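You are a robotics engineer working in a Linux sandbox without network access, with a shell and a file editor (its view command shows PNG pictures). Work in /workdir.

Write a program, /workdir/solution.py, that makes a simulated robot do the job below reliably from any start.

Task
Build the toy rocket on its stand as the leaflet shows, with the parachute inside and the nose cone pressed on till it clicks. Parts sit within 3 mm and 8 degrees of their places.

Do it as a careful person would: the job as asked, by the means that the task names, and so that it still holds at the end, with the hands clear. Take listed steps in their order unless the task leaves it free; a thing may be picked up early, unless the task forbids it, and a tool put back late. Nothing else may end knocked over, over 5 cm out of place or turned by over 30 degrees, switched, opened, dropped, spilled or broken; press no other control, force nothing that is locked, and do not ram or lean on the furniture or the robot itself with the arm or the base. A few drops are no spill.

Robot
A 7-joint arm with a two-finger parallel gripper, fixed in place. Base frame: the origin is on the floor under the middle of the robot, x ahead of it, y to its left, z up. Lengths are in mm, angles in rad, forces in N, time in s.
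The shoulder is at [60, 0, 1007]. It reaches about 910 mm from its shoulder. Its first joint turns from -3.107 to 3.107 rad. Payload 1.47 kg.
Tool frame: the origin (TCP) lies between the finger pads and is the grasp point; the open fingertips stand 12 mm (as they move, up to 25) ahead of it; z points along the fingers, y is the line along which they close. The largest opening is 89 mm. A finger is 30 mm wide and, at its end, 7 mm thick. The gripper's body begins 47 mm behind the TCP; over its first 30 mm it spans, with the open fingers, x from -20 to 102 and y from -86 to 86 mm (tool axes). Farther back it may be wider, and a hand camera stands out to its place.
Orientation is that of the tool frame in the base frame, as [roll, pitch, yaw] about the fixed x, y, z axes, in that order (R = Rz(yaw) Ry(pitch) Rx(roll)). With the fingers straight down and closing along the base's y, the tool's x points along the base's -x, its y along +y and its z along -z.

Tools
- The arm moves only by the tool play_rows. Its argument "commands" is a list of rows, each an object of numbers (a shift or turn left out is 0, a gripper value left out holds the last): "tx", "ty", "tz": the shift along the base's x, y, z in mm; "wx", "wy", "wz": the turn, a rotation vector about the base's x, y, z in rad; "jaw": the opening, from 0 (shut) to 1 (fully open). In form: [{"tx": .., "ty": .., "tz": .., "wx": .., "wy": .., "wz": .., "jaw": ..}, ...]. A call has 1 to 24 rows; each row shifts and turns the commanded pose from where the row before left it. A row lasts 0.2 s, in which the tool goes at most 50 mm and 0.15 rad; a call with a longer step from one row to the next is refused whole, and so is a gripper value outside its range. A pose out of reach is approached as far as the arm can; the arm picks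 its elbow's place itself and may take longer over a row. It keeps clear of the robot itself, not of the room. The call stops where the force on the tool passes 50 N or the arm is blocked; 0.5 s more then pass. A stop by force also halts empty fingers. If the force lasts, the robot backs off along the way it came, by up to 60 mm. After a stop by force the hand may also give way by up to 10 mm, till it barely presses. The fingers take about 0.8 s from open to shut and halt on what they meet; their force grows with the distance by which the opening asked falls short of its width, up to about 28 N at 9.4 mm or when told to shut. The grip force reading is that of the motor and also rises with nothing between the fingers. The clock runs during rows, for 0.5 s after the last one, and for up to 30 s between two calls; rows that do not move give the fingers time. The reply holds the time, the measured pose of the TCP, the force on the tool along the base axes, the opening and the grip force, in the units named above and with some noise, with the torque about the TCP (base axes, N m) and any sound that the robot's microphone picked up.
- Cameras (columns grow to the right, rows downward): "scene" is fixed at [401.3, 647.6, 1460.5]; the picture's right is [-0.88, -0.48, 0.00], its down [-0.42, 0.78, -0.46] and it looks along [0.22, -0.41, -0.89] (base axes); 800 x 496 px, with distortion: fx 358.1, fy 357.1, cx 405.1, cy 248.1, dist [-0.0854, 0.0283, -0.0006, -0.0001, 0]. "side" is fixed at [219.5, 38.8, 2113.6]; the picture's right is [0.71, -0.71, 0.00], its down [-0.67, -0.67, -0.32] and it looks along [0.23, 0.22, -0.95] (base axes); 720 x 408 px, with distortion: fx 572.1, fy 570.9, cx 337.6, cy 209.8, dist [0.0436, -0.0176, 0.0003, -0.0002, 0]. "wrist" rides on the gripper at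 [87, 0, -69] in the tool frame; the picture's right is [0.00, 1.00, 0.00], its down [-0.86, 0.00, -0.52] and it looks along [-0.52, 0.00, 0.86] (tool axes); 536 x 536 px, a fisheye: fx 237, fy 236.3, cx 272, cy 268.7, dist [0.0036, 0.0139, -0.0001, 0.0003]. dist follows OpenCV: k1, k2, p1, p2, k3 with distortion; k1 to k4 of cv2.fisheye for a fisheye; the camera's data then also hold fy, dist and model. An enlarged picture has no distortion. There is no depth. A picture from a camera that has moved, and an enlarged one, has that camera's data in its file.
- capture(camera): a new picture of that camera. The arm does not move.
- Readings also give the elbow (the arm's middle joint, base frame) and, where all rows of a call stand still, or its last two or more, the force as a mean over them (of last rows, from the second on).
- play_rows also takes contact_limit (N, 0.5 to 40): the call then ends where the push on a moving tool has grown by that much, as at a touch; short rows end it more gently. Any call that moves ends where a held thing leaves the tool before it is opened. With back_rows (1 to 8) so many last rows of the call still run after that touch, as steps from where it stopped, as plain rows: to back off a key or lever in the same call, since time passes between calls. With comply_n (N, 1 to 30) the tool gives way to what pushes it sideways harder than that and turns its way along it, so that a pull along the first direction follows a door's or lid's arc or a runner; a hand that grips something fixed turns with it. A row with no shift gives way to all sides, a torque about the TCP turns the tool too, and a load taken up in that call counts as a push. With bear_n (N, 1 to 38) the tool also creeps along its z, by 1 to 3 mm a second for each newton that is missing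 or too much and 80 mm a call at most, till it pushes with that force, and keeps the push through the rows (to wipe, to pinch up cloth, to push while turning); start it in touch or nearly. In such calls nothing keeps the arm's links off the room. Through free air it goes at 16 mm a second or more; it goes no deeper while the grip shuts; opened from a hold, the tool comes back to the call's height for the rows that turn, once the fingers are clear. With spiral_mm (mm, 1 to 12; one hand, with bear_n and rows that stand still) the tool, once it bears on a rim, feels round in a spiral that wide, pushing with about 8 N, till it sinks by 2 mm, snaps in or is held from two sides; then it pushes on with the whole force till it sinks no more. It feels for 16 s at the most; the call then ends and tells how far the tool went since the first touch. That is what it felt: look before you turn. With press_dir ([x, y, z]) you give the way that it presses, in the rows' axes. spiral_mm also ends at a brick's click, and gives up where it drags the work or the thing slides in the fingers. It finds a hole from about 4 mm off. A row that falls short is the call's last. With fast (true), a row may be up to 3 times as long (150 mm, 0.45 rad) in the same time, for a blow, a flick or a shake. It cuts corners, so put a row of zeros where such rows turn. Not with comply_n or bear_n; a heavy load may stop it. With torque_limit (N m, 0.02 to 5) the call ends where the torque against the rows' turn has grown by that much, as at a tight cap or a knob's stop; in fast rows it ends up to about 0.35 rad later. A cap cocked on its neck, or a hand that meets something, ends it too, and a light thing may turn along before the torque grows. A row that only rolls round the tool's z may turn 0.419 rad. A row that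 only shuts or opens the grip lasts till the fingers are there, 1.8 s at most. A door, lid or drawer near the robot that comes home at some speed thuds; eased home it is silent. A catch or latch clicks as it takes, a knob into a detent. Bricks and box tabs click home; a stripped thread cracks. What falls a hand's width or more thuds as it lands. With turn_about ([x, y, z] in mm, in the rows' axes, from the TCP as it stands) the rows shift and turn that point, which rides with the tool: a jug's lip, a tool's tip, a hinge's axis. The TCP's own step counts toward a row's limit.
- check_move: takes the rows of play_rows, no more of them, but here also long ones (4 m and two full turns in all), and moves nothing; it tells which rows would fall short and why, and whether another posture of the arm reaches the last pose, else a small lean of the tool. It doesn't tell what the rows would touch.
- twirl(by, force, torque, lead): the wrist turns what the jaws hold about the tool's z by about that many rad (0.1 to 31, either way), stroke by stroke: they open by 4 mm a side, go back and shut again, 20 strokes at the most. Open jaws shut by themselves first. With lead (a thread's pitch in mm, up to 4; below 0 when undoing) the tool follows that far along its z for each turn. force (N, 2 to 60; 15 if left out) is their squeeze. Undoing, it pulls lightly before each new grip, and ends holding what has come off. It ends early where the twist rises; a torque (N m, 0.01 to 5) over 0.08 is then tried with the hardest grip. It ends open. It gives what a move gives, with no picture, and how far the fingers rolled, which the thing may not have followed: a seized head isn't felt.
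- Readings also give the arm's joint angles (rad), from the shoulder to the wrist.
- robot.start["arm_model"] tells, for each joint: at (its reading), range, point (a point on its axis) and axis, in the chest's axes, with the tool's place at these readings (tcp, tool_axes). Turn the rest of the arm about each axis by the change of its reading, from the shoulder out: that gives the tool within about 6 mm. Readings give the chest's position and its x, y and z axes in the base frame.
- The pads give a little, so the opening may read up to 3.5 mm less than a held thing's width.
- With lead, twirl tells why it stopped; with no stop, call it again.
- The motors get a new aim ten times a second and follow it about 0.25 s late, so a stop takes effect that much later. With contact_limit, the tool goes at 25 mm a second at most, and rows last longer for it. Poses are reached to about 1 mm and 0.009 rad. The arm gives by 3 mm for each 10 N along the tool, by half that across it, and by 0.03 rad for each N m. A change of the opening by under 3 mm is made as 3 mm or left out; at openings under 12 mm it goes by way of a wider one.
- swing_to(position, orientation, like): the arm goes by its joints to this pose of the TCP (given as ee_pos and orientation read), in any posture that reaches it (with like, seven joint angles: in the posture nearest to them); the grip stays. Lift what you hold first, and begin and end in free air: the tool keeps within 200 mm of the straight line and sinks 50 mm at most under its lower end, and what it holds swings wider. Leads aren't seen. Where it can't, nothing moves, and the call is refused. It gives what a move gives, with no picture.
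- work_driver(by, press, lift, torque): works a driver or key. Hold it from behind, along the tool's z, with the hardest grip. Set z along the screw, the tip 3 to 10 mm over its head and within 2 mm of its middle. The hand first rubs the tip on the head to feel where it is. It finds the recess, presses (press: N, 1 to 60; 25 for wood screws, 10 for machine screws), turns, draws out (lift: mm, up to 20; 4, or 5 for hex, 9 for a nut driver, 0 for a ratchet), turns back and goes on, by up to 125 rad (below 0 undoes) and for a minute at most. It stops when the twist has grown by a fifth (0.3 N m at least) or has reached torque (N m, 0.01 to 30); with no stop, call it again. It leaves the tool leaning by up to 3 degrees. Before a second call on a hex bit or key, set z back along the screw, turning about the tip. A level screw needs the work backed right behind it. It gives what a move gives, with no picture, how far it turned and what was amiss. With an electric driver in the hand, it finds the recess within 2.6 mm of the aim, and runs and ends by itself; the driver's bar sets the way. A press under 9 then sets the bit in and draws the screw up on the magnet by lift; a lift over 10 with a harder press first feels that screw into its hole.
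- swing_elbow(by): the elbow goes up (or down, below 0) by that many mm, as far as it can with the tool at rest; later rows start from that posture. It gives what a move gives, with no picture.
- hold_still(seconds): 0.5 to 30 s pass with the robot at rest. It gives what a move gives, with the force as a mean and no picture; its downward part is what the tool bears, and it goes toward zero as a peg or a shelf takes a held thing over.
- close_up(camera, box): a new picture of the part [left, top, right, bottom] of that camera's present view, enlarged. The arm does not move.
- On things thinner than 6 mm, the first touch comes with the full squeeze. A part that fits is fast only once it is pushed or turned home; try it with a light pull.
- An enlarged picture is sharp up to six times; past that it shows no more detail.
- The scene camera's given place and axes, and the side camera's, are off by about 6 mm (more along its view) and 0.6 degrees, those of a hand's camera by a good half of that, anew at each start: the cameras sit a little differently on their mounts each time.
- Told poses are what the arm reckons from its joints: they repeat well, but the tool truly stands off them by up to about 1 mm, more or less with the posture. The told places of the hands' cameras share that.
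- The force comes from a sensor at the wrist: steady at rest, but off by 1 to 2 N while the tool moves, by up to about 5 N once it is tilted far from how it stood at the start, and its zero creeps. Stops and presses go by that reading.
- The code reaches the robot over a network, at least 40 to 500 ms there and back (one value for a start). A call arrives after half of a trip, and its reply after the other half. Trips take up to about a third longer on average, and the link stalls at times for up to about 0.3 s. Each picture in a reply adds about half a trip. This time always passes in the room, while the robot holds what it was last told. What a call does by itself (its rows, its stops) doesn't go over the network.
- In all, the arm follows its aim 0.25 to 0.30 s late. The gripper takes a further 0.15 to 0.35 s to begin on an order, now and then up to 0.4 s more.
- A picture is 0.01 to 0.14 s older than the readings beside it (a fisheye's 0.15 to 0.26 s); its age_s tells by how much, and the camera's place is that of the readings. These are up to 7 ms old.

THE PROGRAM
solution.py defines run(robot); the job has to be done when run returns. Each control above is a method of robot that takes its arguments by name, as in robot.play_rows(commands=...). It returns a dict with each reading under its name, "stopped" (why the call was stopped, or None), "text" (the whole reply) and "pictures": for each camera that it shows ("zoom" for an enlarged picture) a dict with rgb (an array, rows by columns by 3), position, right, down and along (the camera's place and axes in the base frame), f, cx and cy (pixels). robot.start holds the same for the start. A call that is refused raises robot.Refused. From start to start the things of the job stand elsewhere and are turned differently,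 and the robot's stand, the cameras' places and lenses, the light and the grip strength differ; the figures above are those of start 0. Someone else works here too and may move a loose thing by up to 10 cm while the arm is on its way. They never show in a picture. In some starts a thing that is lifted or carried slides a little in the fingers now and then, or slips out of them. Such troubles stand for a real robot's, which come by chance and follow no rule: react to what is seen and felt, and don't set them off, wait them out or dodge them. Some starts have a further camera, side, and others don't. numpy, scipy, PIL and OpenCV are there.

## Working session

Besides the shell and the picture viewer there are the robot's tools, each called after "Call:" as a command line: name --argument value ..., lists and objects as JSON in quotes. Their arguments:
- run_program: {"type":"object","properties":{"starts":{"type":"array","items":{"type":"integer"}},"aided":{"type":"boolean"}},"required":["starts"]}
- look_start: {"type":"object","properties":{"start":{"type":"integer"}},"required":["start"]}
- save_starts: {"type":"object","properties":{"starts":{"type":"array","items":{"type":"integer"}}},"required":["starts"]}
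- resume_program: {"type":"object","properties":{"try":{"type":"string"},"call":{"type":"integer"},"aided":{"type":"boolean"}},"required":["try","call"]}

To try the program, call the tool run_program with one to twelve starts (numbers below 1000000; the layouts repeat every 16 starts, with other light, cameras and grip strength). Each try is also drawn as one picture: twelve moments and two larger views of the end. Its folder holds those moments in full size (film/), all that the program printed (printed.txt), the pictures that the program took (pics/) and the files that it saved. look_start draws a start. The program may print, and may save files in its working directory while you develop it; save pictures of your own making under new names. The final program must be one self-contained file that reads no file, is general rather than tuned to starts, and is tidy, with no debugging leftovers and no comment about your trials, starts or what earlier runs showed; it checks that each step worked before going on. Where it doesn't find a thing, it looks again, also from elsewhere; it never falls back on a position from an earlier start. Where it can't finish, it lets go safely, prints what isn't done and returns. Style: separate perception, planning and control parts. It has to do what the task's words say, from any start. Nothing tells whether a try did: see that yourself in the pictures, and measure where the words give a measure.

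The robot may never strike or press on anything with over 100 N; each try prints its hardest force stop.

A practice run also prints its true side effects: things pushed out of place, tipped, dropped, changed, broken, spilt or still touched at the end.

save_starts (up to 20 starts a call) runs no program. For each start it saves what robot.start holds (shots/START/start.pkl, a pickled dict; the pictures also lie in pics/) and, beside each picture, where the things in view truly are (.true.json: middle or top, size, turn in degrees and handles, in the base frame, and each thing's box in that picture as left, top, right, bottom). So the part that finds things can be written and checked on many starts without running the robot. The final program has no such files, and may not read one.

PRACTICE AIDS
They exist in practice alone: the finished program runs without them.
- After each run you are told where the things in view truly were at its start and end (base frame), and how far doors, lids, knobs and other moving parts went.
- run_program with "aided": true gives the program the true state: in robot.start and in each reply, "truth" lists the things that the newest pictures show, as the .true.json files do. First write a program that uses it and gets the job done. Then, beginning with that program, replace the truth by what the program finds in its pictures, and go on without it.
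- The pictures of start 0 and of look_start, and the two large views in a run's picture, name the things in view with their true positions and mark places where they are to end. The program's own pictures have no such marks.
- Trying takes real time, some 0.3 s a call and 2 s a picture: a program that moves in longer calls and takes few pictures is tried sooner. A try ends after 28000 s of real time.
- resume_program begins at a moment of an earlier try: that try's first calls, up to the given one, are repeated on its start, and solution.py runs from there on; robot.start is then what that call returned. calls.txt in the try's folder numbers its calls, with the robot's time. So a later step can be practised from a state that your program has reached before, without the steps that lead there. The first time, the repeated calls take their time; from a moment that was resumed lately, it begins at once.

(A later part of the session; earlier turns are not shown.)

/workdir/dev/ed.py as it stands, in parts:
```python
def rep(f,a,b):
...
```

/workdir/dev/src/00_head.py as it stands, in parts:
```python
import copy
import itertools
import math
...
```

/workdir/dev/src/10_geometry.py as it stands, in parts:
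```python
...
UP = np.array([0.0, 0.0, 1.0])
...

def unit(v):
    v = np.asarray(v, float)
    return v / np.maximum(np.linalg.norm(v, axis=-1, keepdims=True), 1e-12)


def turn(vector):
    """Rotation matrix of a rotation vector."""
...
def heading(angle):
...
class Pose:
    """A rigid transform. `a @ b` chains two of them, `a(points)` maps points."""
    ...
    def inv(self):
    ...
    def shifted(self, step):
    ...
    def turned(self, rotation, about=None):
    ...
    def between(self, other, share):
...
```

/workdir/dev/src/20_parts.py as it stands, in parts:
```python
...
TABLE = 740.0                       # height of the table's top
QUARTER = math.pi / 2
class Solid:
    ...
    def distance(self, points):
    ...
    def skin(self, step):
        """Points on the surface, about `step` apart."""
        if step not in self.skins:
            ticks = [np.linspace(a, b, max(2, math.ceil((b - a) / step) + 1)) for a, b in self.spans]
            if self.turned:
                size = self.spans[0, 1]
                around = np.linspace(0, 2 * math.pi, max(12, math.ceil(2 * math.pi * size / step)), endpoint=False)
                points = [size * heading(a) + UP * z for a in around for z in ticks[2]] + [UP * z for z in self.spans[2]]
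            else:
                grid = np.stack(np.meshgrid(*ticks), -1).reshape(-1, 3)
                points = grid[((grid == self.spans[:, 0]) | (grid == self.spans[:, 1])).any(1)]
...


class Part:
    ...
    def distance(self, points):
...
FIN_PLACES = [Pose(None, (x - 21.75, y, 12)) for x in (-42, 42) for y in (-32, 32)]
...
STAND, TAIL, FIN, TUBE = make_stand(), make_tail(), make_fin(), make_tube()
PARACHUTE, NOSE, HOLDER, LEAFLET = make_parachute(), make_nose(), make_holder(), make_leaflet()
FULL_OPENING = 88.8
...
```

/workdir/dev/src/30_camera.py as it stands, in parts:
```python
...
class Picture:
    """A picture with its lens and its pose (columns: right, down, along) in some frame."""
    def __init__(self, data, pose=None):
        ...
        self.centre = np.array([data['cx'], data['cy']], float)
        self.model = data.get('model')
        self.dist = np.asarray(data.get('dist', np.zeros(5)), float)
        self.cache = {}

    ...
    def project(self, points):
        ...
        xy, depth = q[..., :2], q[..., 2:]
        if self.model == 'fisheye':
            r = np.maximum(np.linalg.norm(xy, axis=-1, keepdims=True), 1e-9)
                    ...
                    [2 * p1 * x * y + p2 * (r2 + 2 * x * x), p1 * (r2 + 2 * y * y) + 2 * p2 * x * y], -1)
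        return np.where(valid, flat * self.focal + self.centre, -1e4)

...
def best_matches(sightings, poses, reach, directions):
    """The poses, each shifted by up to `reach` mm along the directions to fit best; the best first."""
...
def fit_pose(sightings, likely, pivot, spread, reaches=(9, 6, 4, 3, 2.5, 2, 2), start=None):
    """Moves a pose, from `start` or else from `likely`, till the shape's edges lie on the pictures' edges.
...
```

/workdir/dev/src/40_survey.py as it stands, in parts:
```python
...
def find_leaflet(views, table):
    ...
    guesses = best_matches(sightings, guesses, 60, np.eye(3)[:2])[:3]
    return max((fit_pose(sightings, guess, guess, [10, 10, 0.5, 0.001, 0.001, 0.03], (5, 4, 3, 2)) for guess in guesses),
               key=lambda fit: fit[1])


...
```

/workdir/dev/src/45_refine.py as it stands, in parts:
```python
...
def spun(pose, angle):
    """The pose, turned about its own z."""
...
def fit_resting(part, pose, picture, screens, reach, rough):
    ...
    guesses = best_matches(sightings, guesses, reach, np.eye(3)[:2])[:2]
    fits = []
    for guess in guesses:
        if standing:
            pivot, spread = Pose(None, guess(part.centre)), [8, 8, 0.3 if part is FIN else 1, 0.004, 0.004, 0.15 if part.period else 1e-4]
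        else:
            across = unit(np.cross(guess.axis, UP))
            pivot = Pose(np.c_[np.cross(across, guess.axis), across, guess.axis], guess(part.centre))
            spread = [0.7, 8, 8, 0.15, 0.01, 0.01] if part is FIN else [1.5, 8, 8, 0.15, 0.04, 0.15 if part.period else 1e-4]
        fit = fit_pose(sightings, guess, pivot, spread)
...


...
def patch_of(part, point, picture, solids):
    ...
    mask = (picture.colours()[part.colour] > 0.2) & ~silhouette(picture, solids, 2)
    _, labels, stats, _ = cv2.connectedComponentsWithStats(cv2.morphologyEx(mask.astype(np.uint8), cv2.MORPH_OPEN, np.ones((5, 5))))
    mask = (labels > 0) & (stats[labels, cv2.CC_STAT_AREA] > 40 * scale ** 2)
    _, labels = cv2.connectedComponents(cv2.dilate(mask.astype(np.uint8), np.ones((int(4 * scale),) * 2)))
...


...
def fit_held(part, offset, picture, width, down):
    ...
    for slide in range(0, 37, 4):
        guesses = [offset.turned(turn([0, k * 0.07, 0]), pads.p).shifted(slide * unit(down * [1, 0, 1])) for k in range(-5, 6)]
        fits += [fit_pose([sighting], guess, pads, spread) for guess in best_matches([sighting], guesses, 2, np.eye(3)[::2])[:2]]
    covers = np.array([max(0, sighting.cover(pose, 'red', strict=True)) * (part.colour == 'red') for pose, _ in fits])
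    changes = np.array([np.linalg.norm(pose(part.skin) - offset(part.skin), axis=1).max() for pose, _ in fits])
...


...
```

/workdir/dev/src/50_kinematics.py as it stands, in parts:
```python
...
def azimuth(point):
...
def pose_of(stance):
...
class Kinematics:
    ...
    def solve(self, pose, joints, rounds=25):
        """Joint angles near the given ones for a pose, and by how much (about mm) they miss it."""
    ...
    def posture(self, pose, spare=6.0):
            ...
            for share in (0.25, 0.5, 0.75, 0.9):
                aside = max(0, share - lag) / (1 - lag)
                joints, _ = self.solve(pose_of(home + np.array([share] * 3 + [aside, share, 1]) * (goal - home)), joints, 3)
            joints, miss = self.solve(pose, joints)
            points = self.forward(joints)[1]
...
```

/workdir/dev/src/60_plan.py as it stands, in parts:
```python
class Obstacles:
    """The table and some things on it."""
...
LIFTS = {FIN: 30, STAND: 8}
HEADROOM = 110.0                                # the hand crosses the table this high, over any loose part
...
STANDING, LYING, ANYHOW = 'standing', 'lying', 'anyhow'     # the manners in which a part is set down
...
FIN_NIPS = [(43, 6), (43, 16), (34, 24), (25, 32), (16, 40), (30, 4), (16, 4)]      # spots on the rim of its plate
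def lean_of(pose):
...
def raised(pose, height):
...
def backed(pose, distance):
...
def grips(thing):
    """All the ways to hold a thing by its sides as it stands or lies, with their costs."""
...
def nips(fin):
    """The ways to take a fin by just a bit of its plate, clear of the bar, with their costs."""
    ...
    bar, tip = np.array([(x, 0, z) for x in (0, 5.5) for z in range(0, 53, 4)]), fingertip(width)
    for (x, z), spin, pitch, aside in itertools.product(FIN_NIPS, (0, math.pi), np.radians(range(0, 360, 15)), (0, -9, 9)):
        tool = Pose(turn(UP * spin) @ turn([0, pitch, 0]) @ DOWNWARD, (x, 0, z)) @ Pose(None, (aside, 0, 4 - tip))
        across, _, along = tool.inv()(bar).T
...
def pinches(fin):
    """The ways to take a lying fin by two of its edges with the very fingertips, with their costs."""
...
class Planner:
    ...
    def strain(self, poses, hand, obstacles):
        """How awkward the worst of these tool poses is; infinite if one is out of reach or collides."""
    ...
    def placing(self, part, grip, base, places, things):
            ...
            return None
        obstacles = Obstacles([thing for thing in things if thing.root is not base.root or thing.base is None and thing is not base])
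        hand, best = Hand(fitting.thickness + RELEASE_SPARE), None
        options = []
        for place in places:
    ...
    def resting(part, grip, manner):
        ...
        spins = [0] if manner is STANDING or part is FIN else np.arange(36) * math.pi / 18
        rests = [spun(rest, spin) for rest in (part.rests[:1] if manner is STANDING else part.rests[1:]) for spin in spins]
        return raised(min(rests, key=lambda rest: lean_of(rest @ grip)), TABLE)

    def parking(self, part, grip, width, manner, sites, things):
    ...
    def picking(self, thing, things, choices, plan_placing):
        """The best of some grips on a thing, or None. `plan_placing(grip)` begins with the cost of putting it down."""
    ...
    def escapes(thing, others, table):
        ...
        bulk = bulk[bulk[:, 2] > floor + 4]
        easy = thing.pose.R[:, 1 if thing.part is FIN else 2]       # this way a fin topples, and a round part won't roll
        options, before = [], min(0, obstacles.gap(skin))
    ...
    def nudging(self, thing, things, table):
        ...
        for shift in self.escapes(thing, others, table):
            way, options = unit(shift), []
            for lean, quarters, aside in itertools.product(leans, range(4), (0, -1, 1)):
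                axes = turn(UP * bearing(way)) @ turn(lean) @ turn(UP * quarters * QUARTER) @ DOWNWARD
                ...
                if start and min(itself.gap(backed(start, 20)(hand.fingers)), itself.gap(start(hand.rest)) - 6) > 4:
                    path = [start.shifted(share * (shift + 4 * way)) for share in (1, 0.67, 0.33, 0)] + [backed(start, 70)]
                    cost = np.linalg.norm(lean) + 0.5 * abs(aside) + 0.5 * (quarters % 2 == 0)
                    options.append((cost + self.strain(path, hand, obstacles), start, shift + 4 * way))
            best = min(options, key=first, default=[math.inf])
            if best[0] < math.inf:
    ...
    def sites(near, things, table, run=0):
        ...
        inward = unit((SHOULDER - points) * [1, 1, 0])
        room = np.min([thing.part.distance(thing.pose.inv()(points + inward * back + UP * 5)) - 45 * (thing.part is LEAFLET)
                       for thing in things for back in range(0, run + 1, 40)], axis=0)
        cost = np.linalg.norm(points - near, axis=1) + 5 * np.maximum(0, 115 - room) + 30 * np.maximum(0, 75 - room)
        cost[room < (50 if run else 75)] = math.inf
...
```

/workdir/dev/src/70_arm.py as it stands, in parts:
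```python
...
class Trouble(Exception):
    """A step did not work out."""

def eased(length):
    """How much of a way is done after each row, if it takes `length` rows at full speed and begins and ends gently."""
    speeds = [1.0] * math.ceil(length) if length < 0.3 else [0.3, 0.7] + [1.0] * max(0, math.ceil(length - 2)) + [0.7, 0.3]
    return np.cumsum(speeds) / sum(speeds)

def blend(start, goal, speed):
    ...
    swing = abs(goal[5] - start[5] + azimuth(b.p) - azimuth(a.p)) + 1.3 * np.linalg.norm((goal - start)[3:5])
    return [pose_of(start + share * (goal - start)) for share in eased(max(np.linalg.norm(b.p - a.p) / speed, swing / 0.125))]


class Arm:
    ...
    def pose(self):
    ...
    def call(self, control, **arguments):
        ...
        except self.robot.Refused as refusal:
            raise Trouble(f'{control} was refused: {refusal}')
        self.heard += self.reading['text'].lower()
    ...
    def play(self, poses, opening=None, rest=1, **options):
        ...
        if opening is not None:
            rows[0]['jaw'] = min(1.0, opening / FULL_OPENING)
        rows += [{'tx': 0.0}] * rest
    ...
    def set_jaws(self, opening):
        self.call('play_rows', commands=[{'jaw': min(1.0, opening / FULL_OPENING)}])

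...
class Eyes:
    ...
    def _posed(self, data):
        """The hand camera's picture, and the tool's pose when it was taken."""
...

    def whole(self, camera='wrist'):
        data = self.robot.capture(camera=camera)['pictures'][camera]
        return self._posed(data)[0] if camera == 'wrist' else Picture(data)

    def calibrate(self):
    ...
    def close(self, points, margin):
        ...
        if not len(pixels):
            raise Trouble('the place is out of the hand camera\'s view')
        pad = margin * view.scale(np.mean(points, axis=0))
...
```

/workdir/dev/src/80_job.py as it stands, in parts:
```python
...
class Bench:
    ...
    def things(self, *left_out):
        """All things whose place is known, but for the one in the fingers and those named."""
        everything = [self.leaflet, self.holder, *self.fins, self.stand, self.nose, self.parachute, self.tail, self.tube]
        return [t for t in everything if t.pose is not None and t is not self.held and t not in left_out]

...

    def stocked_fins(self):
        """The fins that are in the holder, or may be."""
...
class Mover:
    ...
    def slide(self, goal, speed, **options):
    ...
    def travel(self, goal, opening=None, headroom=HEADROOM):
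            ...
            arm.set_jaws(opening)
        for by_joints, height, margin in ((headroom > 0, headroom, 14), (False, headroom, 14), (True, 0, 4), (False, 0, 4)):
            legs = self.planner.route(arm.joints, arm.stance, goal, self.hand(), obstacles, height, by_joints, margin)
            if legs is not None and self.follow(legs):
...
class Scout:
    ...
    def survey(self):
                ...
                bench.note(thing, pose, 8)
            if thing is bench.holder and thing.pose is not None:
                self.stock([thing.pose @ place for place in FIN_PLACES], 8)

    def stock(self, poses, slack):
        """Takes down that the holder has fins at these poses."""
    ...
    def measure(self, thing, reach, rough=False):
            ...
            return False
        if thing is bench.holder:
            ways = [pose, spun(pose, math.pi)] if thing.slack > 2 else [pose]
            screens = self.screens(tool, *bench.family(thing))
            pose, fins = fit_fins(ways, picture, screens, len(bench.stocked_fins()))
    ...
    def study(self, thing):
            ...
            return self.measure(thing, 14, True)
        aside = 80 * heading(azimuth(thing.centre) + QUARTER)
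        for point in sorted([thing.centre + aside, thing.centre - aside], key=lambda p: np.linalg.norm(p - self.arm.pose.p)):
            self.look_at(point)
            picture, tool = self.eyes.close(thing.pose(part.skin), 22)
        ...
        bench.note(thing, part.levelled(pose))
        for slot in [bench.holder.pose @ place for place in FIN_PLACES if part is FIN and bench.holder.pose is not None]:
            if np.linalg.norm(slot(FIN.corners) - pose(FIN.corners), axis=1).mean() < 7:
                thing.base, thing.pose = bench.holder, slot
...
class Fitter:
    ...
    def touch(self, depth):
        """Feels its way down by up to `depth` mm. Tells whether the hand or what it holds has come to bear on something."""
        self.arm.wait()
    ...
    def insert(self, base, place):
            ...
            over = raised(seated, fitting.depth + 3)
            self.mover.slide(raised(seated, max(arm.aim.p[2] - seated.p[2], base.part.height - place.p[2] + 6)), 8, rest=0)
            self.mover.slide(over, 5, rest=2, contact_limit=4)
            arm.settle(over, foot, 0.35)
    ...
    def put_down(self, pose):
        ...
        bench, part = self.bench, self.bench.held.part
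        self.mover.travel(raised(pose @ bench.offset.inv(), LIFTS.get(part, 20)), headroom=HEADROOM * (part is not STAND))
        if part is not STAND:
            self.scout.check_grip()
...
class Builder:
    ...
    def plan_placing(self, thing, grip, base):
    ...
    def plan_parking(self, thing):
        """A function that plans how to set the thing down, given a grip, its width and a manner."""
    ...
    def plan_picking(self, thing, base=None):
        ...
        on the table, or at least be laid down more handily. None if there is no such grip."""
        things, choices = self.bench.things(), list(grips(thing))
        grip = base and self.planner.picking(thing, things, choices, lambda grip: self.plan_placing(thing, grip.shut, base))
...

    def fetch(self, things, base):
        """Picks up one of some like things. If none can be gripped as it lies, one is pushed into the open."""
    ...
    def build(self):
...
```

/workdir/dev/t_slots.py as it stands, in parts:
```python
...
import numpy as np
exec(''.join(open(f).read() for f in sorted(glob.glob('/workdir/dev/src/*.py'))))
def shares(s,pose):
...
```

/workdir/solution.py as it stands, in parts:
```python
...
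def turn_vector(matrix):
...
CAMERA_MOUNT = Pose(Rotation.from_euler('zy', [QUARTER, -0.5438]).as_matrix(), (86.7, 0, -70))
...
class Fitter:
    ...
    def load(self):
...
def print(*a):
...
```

```bash
cd /workdir/dev && rm -rf bak/src_025b && cp -r src bak/src_025b && python3 - <<'EOF'
from ed import *
import re
rep('00_head.py','import copy\n','''"""Builds the toy rocket on its stand: tail section, four fins, body tube, parachute, nose cone.

Perception  finds the parts by colour in whole pictures of the hand camera, and measures them by
            fitting their edges in enlarged pictures.
Planning    chooses grips, places and routes that are in reach and touch nothing.
Control     moves the arm and the jaws, and takes the pictures.
The job     ties these together. Each part is measured, picked up, measured again in the fingers,
            fitted by feel and looked over; what has moved or slipped is searched for and taken anew.

Lengths are in mm, angles in rad and forces in N; poses are in the base frame unless said otherwise.
"""
import copy
''')
rep('20_parts.py','''                points = [size * heading(a) + UP * z for a in around for z in ticks[2]] + [UP * z for z in self.spans[2]]
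''','''                points = [size * heading(a) + UP * z for a in around for z in ticks[2]]
                points += [UP * z for z in self.spans[2]]
''')
# camera: only the hand camera is used
between('30_camera.py',"        self.model = data.get('model')","        self.cache = {}","        self.fisheye = data['dist'] if data.get('model') == 'fisheye' else None\n")
between('30_camera.py',"        if self.model == 'fisheye':","        return np.where(valid",'''        if self.fisheye is None:
            flat, valid = xy / np.maximum(depth, 1e-3), depth > 1.0
        else:
            r = np.maximum(np.linalg.norm(xy, axis=-1, keepdims=True), 1e-9)
            t = np.arctan2(r, depth)
            flat, valid = xy / r * t * (1 + sum(k * t ** (2 * i + 2) for i, k in enumerate(self.fisheye))), t < 1.1
''')
rep('70_arm.py','''    def whole(self, camera='wrist'):
        data = self.robot.capture(camera=camera)['pictures'][camera]
        return self._posed(data)[0] if camera == 'wrist' else Picture(data)
''','''    def whole(self):
        return self._posed(self.robot.capture(camera='wrist')['pictures']['wrist'])[0]
''')
rep('40_survey.py','''    return max((fit_pose(sightings, guess, guess, [10, 10, 0.5, 0.001, 0.001, 0.03], (5, 4, 3, 2)) for guess in guesses),
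               key=lambda fit: fit[1])
''','''    fits = [fit_pose(sightings, guess, guess, [10, 10, 0.5, 0.001, 0.001, 0.03], (5, 4, 3, 2)) for guess in guesses]
    return max(fits, key=second)
''')
rep('10_geometry.py','''def unit(v):''','''def second(entry):
    return entry[1]


def unit(v):''')
rep('45_refine.py','''    fits = []
    for guess in guesses:
        if standing:
            pivot, spread = Pose(None, guess(part.centre)), [8, 8, 0.3 if part is FIN else 1, 0.004, 0.004, 0.15 if part.period else 1e-4]
''','''    fits, twist = [], 0.15 if part.period else 1e-4
    for guess in guesses:
        if standing:
            pivot, spread = Pose(None, guess(part.centre)), [8, 8, 0.3 if part is FIN else 1, 0.004, 0.004, twist]
''')
rep('45_refine.py','''[1.5, 8, 8, 0.15, 0.04, 0.15 if part.period else 1e-4]''','''[1.5, 8, 8, 0.15, 0.04, twist]''')
rep('45_refine.py','''    _, labels, stats, _ = cv2.connectedComponentsWithStats(cv2.morphologyEx(mask.astype(np.uint8), cv2.MORPH_OPEN, np.ones((5, 5))))
''','''    mask = cv2.morphologyEx(mask.astype(np.uint8), cv2.MORPH_OPEN, np.ones((5, 5)))
    _, labels, stats, _ = cv2.connectedComponentsWithStats(mask)
''')
rep('45_refine.py','''        guesses = [offset.turned(turn([0, k * 0.07, 0]), pads.p).shifted(slide * unit(down * [1, 0, 1])) for k in range(-5, 6)]
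        fits += [fit_pose([sighting], guess, pads, spread) for guess in best_matches([sighting], guesses, 2, np.eye(3)[::2])[:2]]
''','''        shift = slide * unit(down * [1, 0, 1])
        guesses = [offset.turned(turn([0, k * 0.07, 0]), pads.p).shifted(shift) for k in range(-5, 6)]
        guesses = best_matches([sighting], guesses, 2, np.eye(3)[::2])[:2]
        fits += [fit_pose([sighting], guess, pads, spread) for guess in guesses]
''')
rep('50_kinematics.py','''                aside = max(0, share - lag) / (1 - lag)
                joints, _ = self.solve(pose_of(home + np.array([share] * 3 + [aside, share, 1]) * (goal - home)), joints, 3)
''','''                shares = np.array([share, share, share, max(0, share - lag) / (1 - lag), share, 1])
                joints, _ = self.solve(pose_of(home + shares * (goal - home)), joints, 3)
''')
rep('60_plan.py','''    for (x, z), spin, pitch, aside in itertools.product(FIN_NIPS, (0, math.pi), np.radians(range(0, 360, 15)), (0, -9, 9)):
''','''    pitches = np.radians(range(0, 360, 15))
    for (x, z), spin, pitch, aside in itertools.product(FIN_NIPS, (0, math.pi), pitches, (0, -9, 9)):
''')
rep('60_plan.py','''        obstacles = Obstacles([thing for thing in things if thing.root is not base.root or thing.base is None and thing is not base])
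''','''        obstacles = Obstacles([thing for thing in things
                               if thing.root is not base.root or thing.base is None and thing is not base])
''')
rep('60_plan.py','''        rests = [spun(rest, spin) for rest in (part.rests[:1] if manner is STANDING else part.rests[1:]) for spin in spins]
        return raised(min(rests, key=lambda rest: lean_of(rest @ grip)), TABLE)
''','''        rests = part.rests[:1] if manner is STANDING else part.rests[1:]
        poses = [spun(rest, spin) for rest in rests for spin in spins]
        return raised(min(poses, key=lambda pose: lean_of(pose @ grip)), TABLE)
''')
rep('60_plan.py','''else 2]       # this way a fin topples, and a round part won't roll''','''else 2]      # this way a fin topples, and a tube won't roll''')
rep('60_plan.py','''                    path = [start.shifted(share * (shift + 4 * way)) for share in (1, 0.67, 0.33, 0)] + [backed(start, 70)]
                    cost = np.linalg.norm(lean) + 0.5 * abs(aside) + 0.5 * (quarters % 2 == 0)
                    options.append((cost + self.strain(path, hand, obstacles), start, shift + 4 * way))
''','''                    path = [start.shifted(share * stroke) for share in (1, 0.67, 0.33, 0)] + [backed(start, 70)]
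                    cost = np.linalg.norm(lean) + 0.5 * abs(aside) + 0.5 * (quarters % 2 == 0)
                    options.append((cost + self.strain(path, hand, obstacles), start, stroke))
''')
rep('60_plan.py','''            way, options = unit(shift), []
''','''            way, stroke, options = unit(shift), shift + 4 * unit(shift), []
''')
rep('60_plan.py','''        room = np.min([thing.part.distance(thing.pose.inv()(points + inward * back + UP * 5)) - 45 * (thing.part is LEAFLET)
                       for thing in things for back in range(0, run + 1, 40)], axis=0)
''','''        lanes = [points + inward * back + UP * 5 for back in range(0, run + 1, 40)]
        room = np.min([thing.part.distance(thing.pose.inv()(lane)) - 45 * (thing.part is LEAFLET)
                       for thing in things for lane in lanes], axis=0)
''')
rep('70_arm.py','''    speeds = [1.0] * math.ceil(length) if length < 0.3 else [0.3, 0.7] + [1.0] * max(0, math.ceil(length - 2)) + [0.7, 0.3]
''','''    if length < 0.3:
        return np.ones(math.ceil(length))
    speeds = [0.3, 0.7] + [1.0] * max(0, math.ceil(length - 2)) + [0.7, 0.3]
''')
rep('70_arm.py','''    return [pose_of(start + share * (goal - start)) for share in eased(max(np.linalg.norm(b.p - a.p) / speed, swing / 0.125))]
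''','''    length = max(np.linalg.norm(b.p - a.p) / speed, swing / 0.125)
    return [pose_of(start + share * (goal - start)) for share in eased(length)]
''')
rep('70_arm.py',"rows[0]['jaw'] = min(1.0, opening / FULL_OPENING)","rows[0]['jaw'] = jaw(opening)")
rep('70_arm.py',"commands=[{'jaw': min(1.0, opening / FULL_OPENING)}]","commands=[{'jaw': jaw(opening)}]")
rep('70_arm.py','''def eased(length):''','''def jaw(opening):
    return float(min(1, opening / FULL_OPENING))


def eased(length):''')
rep('70_arm.py',"raise Trouble(f'{control} was refused: {refusal}')","raise Trouble(f'{control} was refused: {refusal}') from None")
rep('70_arm.py',"raise Trouble('the place is out of the hand camera\\'s view')","raise Trouble('the hand camera does not show the place')")
rep('80_job.py','''        everything = [self.leaflet, self.holder, *self.fins, self.stand, self.nose, self.parachute, self.tail, self.tube]
        return [t for t in everything if''','''        every = [self.leaflet, self.holder, *self.fins, self.stand, self.nose, self.parachute, self.tail, self.tube]
        return [t for t in every if''')
rep('80_job.py','''        for by_joints, height, margin in ((headroom > 0, headroom, 14), (False, headroom, 14), (True, 0, 4), (False, 0, 4)):
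''','''        manners = (headroom > 0, headroom, 14), (False, headroom, 14), (True, 0, 4), (False, 0, 4)
        for by_joints, height, margin in manners:
''')
rep('80_job.py','''        aside = 80 * heading(azimuth(thing.centre) + QUARTER)
        for point in sorted([thing.centre + aside, thing.centre - aside], key=lambda p: np.linalg.norm(p - self.arm.pose.p)):
''','''        points = [thing.centre + aside * heading(azimuth(thing.centre) + QUARTER) for aside in (80, -80)]
        for point in sorted(points, key=lambda point: np.linalg.norm(point - self.arm.pose.p)):
''')
rep('80_job.py','''        for slot in [bench.holder.pose @ place for place in FIN_PLACES if part is FIN and bench.holder.pose is not None]:
''','''        for slot in bench.slots() if part is FIN else []:
''')
rep('80_job.py','''    def stocked_fins(self):''','''    def slots(self):
        """The poses at which the holder keeps fins."""
        return [] if self.holder.pose is None else [self.holder.pose @ place for place in FIN_PLACES]

    def stocked_fins(self):''')
rep('80_job.py','''            if thing is bench.holder and thing.pose is not None:
                self.stock([thing.pose @ place for place in FIN_PLACES], 8)
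''','''            if thing is bench.holder:
                self.stock(bench.slots(), 8)
''')
rep('80_job.py','''Tells whether the hand or what it holds has come to bear on something."""''','''Tells whether the hand, or its load, has come to bear."""''')
rep('80_job.py','''            self.mover.slide(raised(seated, max(arm.aim.p[2] - seated.p[2], base.part.height - place.p[2] + 6)), 8, rest=0)
''','''            clear = max(arm.aim.p[2] - seated.p[2], base.part.height - place.p[2] + 6)
            self.mover.slide(raised(seated, clear), 8, rest=0)
''')
rep('80_job.py','''        self.mover.travel(raised(pose @ bench.offset.inv(), LIFTS.get(part, 20)), headroom=HEADROOM * (part is not STAND))
''','''        over = raised(pose @ bench.offset.inv(), LIFTS.get(part, 20))
        self.mover.travel(over, headroom=0 if part is STAND else HEADROOM)
''')
between('80_job.py','''        things, choices = self.bench.things(), list(grips(thing))''','''    def fetch(self''','''        things, choices, picking = self.bench.things(), list(grips(thing)), self.planner.picking
        grip = base and picking(thing, things, choices, lambda grip: self.plan_placing(thing, grip.shut, base))
        if grip:
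            return grip
        if thing.part is FIN:
            choices += list(nips(thing)) + ([] if thing.base else list(pinches(thing)))
        parking = self.plan_parking(thing)
        for manner in (STANDING, LYING, ANYHOW):
            grip = grip or picking(thing, things, choices, lambda grip: parking(grip.shut, grip.width, manner))
        return grip

''')
import glob
for f in glob.glob('src/*.py'):
    s=open(f).read()
    s=re.sub(r'key=lambda (entry|fit): (entry|fit)\[1\]\)','key=second)',s)
    s=re.sub(r"^( +print\((?:'  |thing\.part\.name).*)$",r"\1  #TRACE",s,flags=re.M)
    s=re.sub(r'\n{4,}','\n\n\n',s).strip('\n')+'\n'
    open(f,'w').write(s if '00_' in f else '\n\n'+s)
EOF
cat > build.sh <<'EOF'
#!/bin/bash
# usage: build.sh [extra file appended after the sources]; x_none.py gives the clean program
cd /workdir/dev
if [ "$1" = x_none.py ]; then cat src/*.py | grep -v '#TRACE$' > /workdir/solution.py; else cat src/*.py $1 > /workdir/solution.py; fi
python3 -m py_compile /workdir/solution.py
EOF
bash build.sh x_none.py; awk 'length>120{print FILENAME":"FNR":"$0}' ../solution.py; grep -n "print(" ../solution.py; sed -n 1,28p ../solution.py; sed -n '/^class Picture/,/def scale/p' ../solution.py; python3 dry.py 9 | tail -1
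```

```text
2405:                print('Trying again:', trouble)
2433:            print('Giving up:', error if isinstance(error, Trouble) else repr(error))
2435:    print('Not fitted: ' + ', '.join(missing) if missing else 'The rocket is built.')
"""Builds the toy rocket on its stand: tail section, four fins, body tube, parachute, nose cone.

Perception  finds the parts by colour in whole pictures of the hand camera, and measures them by
            fitting their edges in enlarged pictures.
Planning    chooses grips, places and routes that are in reach and touch nothing.
Control     moves the arm and the jaws, and takes the pictures.
The job     ties these together. Each part is measured, picked up, measured again in the fingers,
            fitted by feel and looked over; what has moved or slipped is searched for and taken anew.

Lengths are in mm, angles in rad and forces in N; poses are in the base frame unless said otherwise.
"""
import copy
import itertools
import math
import warnings

import cv2
import numpy as np
from scipy.optimize import least_squares
from scipy.spatial.transform import Rotation

warnings.filterwarnings('ignore', 'Gimbal lock')


# ======================================================================================
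# Geometry
# ======================================================================================

class Picture:
    """A picture with its lens and its pose (columns: right, down, along) in some frame."""

    def __init__(self, data, pose=None):
        self.data = data
        self.rgb = np.asarray(data['rgb'])
        if pose is None:
            axes = np.array([data['right'], data['down'], data['along']], float).T
            pose = Pose(Rotation.from_matrix(axes).as_matrix(), data['position'])
        self.pose = pose
        self.focal = np.array([data['f'], data.get('fy', data['f'])], float)
        self.centre = np.array([data['cx'], data['cy']], float)
        self.fisheye = data['dist'] if data.get('model') == 'fisheye' else None
        self.cache = {}

    def seen_in(self, frame):
        """The same picture, with its pose given in another frame."""
        other = Picture(self.data, frame.inv() @ self.pose)
        other.cache = self.cache
        return other

    def project(self, points):
        q = (np.asarray(points, float) - self.pose.p) @ self.pose.R
        xy, depth = q[..., :2], q[..., 2:]
        if self.fisheye is None:
            flat, valid = xy / np.maximum(depth, 1e-3), depth > 1.0
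        else:
            r = np.maximum(np.linalg.norm(xy, axis=-1, keepdims=True), 1e-9)
            t = np.arctan2(r, depth)
            flat, valid = xy / r * t * (1 + sum(k * t ** (2 * i + 2) for i, k in enumerate(self.fisheye))), t < 1.1
        return np.where(valid, flat * self.focal + self.centre, -1e4)

    def scale(self, point):
9 tail 6/6 finb 18/18 push finb 6/6 finb 6/6 finb 0/0 body 0/0 para 6/6 nose 27/72 | 159 calls 11s
```

Call:
save_starts --starts '[900001,900018,900035,900052,900069,900086,900103,900120,900137,900154,900171,900188,900205,900222,900239,900256]'

```text
shots/900001: start.pkl, pics/000_scene.true.json, pics/000_wrist.true.json, pics/000_side.true.json
shots/900018: start.pkl, pics/000_scene.true.json, pics/000_wrist.true.json, pics/000_side.true.json
shots/900035: start.pkl, pics/000_scene.true.json, pics/000_wrist.true.json, pics/000_side.true.json
shots/900052: start.pkl, pics/000_scene.true.json, pics/000_wrist.true.json, pics/000_side.true.json
shots/900069: start.pkl, pics/000_scene.true.json, pics/000_wrist.true.json, pics/000_side.true.json
shots/900086: start.pkl, pics/000_scene.true.json, pics/000_wrist.true.json, pics/000_side.true.json
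shots/900103: start.pkl, pics/000_scene.true.json, pics/000_wrist.true.json, pics/000_side.true.json
shots/900120: start.pkl, pics/000_scene.true.json, pics/000_wrist.true.json, pics/000_side.true.json
shots/900137: start.pkl, pics/000_scene.true.json, pics/000_wrist.true.json, pics/000_side.true.json
shots/900154: start.pkl, pics/000_scene.true.json, pics/000_wrist.true.json, pics/000_side.true.json
shots/900171: start.pkl, pics/000_scene.true.json, pics/000_wrist.true.json, pics/000_side.true.json
shots/900188: start.pkl, pics/000_scene.true.json, pics/000_wrist.true.json, pics/000_side.true.json
shots/900205: start.pkl, pics/000_scene.true.json, pics/000_wrist.true.json, pics/000_side.true.json
shots/900222: start.pkl, pics/000_scene.true.json, pics/000_wrist.true.json, pics/000_side.true.json
shots/900239: start.pkl, pics/000_scene.true.json, pics/000_wrist.true.json, pics/000_side.true.json
shots/900256: start.pkl, pics/000_scene.true.json, pics/000_wrist.true.json, pics/000_side.true.json
```

```bash
cd /workdir && python3 - <<'EOF'
import pickle,glob,json,numpy as np
from solution import *
rows=[]
for f in sorted(glob.glob('shots/9000*/start.pkl')+glob.glob('shots/900[12]*/start.pkl')):
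    s=pickle.load(open(f,'rb')); w=s['pictures']['wrist']
    tool=Pose(Rotation.from_euler('xyz',s['orientation']).as_matrix(),s['ee_pos'])
    m=tool.inv()@Picture(w).pose; d=CAMERA_MOUNT.inv()@m
    print(f.split('/')[1],w.get('model'),w['rgb'].shape[:2],w['f'],w['cx'],m.p.round(1),turn_vector(d.R).round(3),np.round(s['chest position']),np.round(s['ee_pos']),list(s['pictures']))
EOF
```

```text
900001 fisheye (536, 536) 237.0 272.0 [ 86.    0.  -70.1] [-0.     0.001 -0.001] [  -0.   -0. 1007.] [ 212.  334. 1074.] ['scene', 'wrist', 'side']
900018 fisheye (536, 536) 237.0 272.0 [ 86.8   0.3 -69.8] [-0.001 -0.001 -0.   ] [  -0.   -0. 1007.] [ 403.  249. 1080.] ['scene', 'wrist', 'side']
900035 fisheye (536, 536) 237.0 272.0 [ 87.1   0.8 -69.8] [ 0.001 -0.    -0.002] [  -0.    0. 1007.] [ 425.  216. 1040.] ['scene', 'wrist', 'side']
900052 fisheye (536, 536) 237.0 272.0 [ 87.5   0.5 -69.9] [ 0.001  0.001 -0.002] [  -0.    0. 1007.] [ 374. -115. 1079.] ['scene', 'wrist', 'side']
900069 fisheye (536, 536) 237.0 272.0 [ 87.3   0.5 -69.6] [-0.001  0.001  0.001] [  -0.   -0. 1007.] [ 355.  149. 1081.] ['scene', 'wrist', 'side']
900086 fisheye (536, 536) 237.0 272.0 [ 86.5   1.  -70.2] [ 0. -0. -0.] [   0.    0. 1007.] [ 281.  378. 1055.] ['scene', 'wrist', 'side']
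900103 fisheye (536, 536) 237.0 272.0 [ 86.4  -0.8 -70.2] [0.001 0.002 0.001] [   0.   -0. 1007.] [ 210.  331. 1081.] ['scene', 'wrist', 'side']
900120 fisheye (536, 536) 237.0 272.0 [ 87.3   0.4 -70.1] [ 0.    -0.     0.001] [   0.    0. 1007.] [461. 269. 995.] ['scene', 'wrist', 'side']
900137 fisheye (536, 536) 237.0 272.0 [ 86.7   0.6 -70.2] [ 0.001  0.    -0.   ] [  -0.    0. 1007.] [ 444. -131. 1039.] ['scene', 'wrist', 'side']
900154 fisheye (536, 536) 237.0 272.0 [ 86.2  -0.7 -69.9] [-0. -0.  0.] [   0.    0. 1007.] [ 376.  186. 1084.] ['scene', 'wrist', 'side']
900171 fisheye (536, 536) 237.0 272.0 [ 86.3  -1.  -70. ] [-0.001 -0.002 -0.003] [   0.   -0. 1007.] [457.  70. 982.] ['scene', 'wrist', 'side']
900188 fisheye (536, 536) 237.0 272.0 [ 87.6  -0.5 -70.4] [ 0.001 -0.    -0.001] [   0.    0. 1007.] [ 457.  -72. 1041.] ['scene', 'wrist', 'side']
900205 fisheye (536, 536) 237.0 272.0 [ 87.   -0.6 -69.9] [ 0.001 -0.    -0.   ] [  -0.   -0. 1007.] [ 347.  146. 1034.] ['scene', 'wrist', 'side']
900222 fisheye (536, 536) 237.0 272.0 [ 86.4   1.1 -70. ] [-0.001 -0.003  0.   ] [  -0.   -0. 1007.] [  52.  452. 1013.] ['scene', 'wrist', 'side']
900239 fisheye (536, 536) 237.0 272.0 [ 87.3   0.5 -69.4] [0.002 0.    0.002] [  -0.   -0. 1007.] [460.  43. 983.] ['scene', 'wrist', 'side']
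900256 fisheye (536, 536) 237.0 272.0 [ 87.4  -0.2 -70. ] [-0.002  0.     0.   ] [  -0.   -0. 1007.] [ 430.  287. 1080.] ['scene', 'wrist', 'side']
```

```bash
cd /workdir/dev && cp ../solution.py bak/clean_025.py && bash build.sh x_dbg.py
```

```text
(no output)
```

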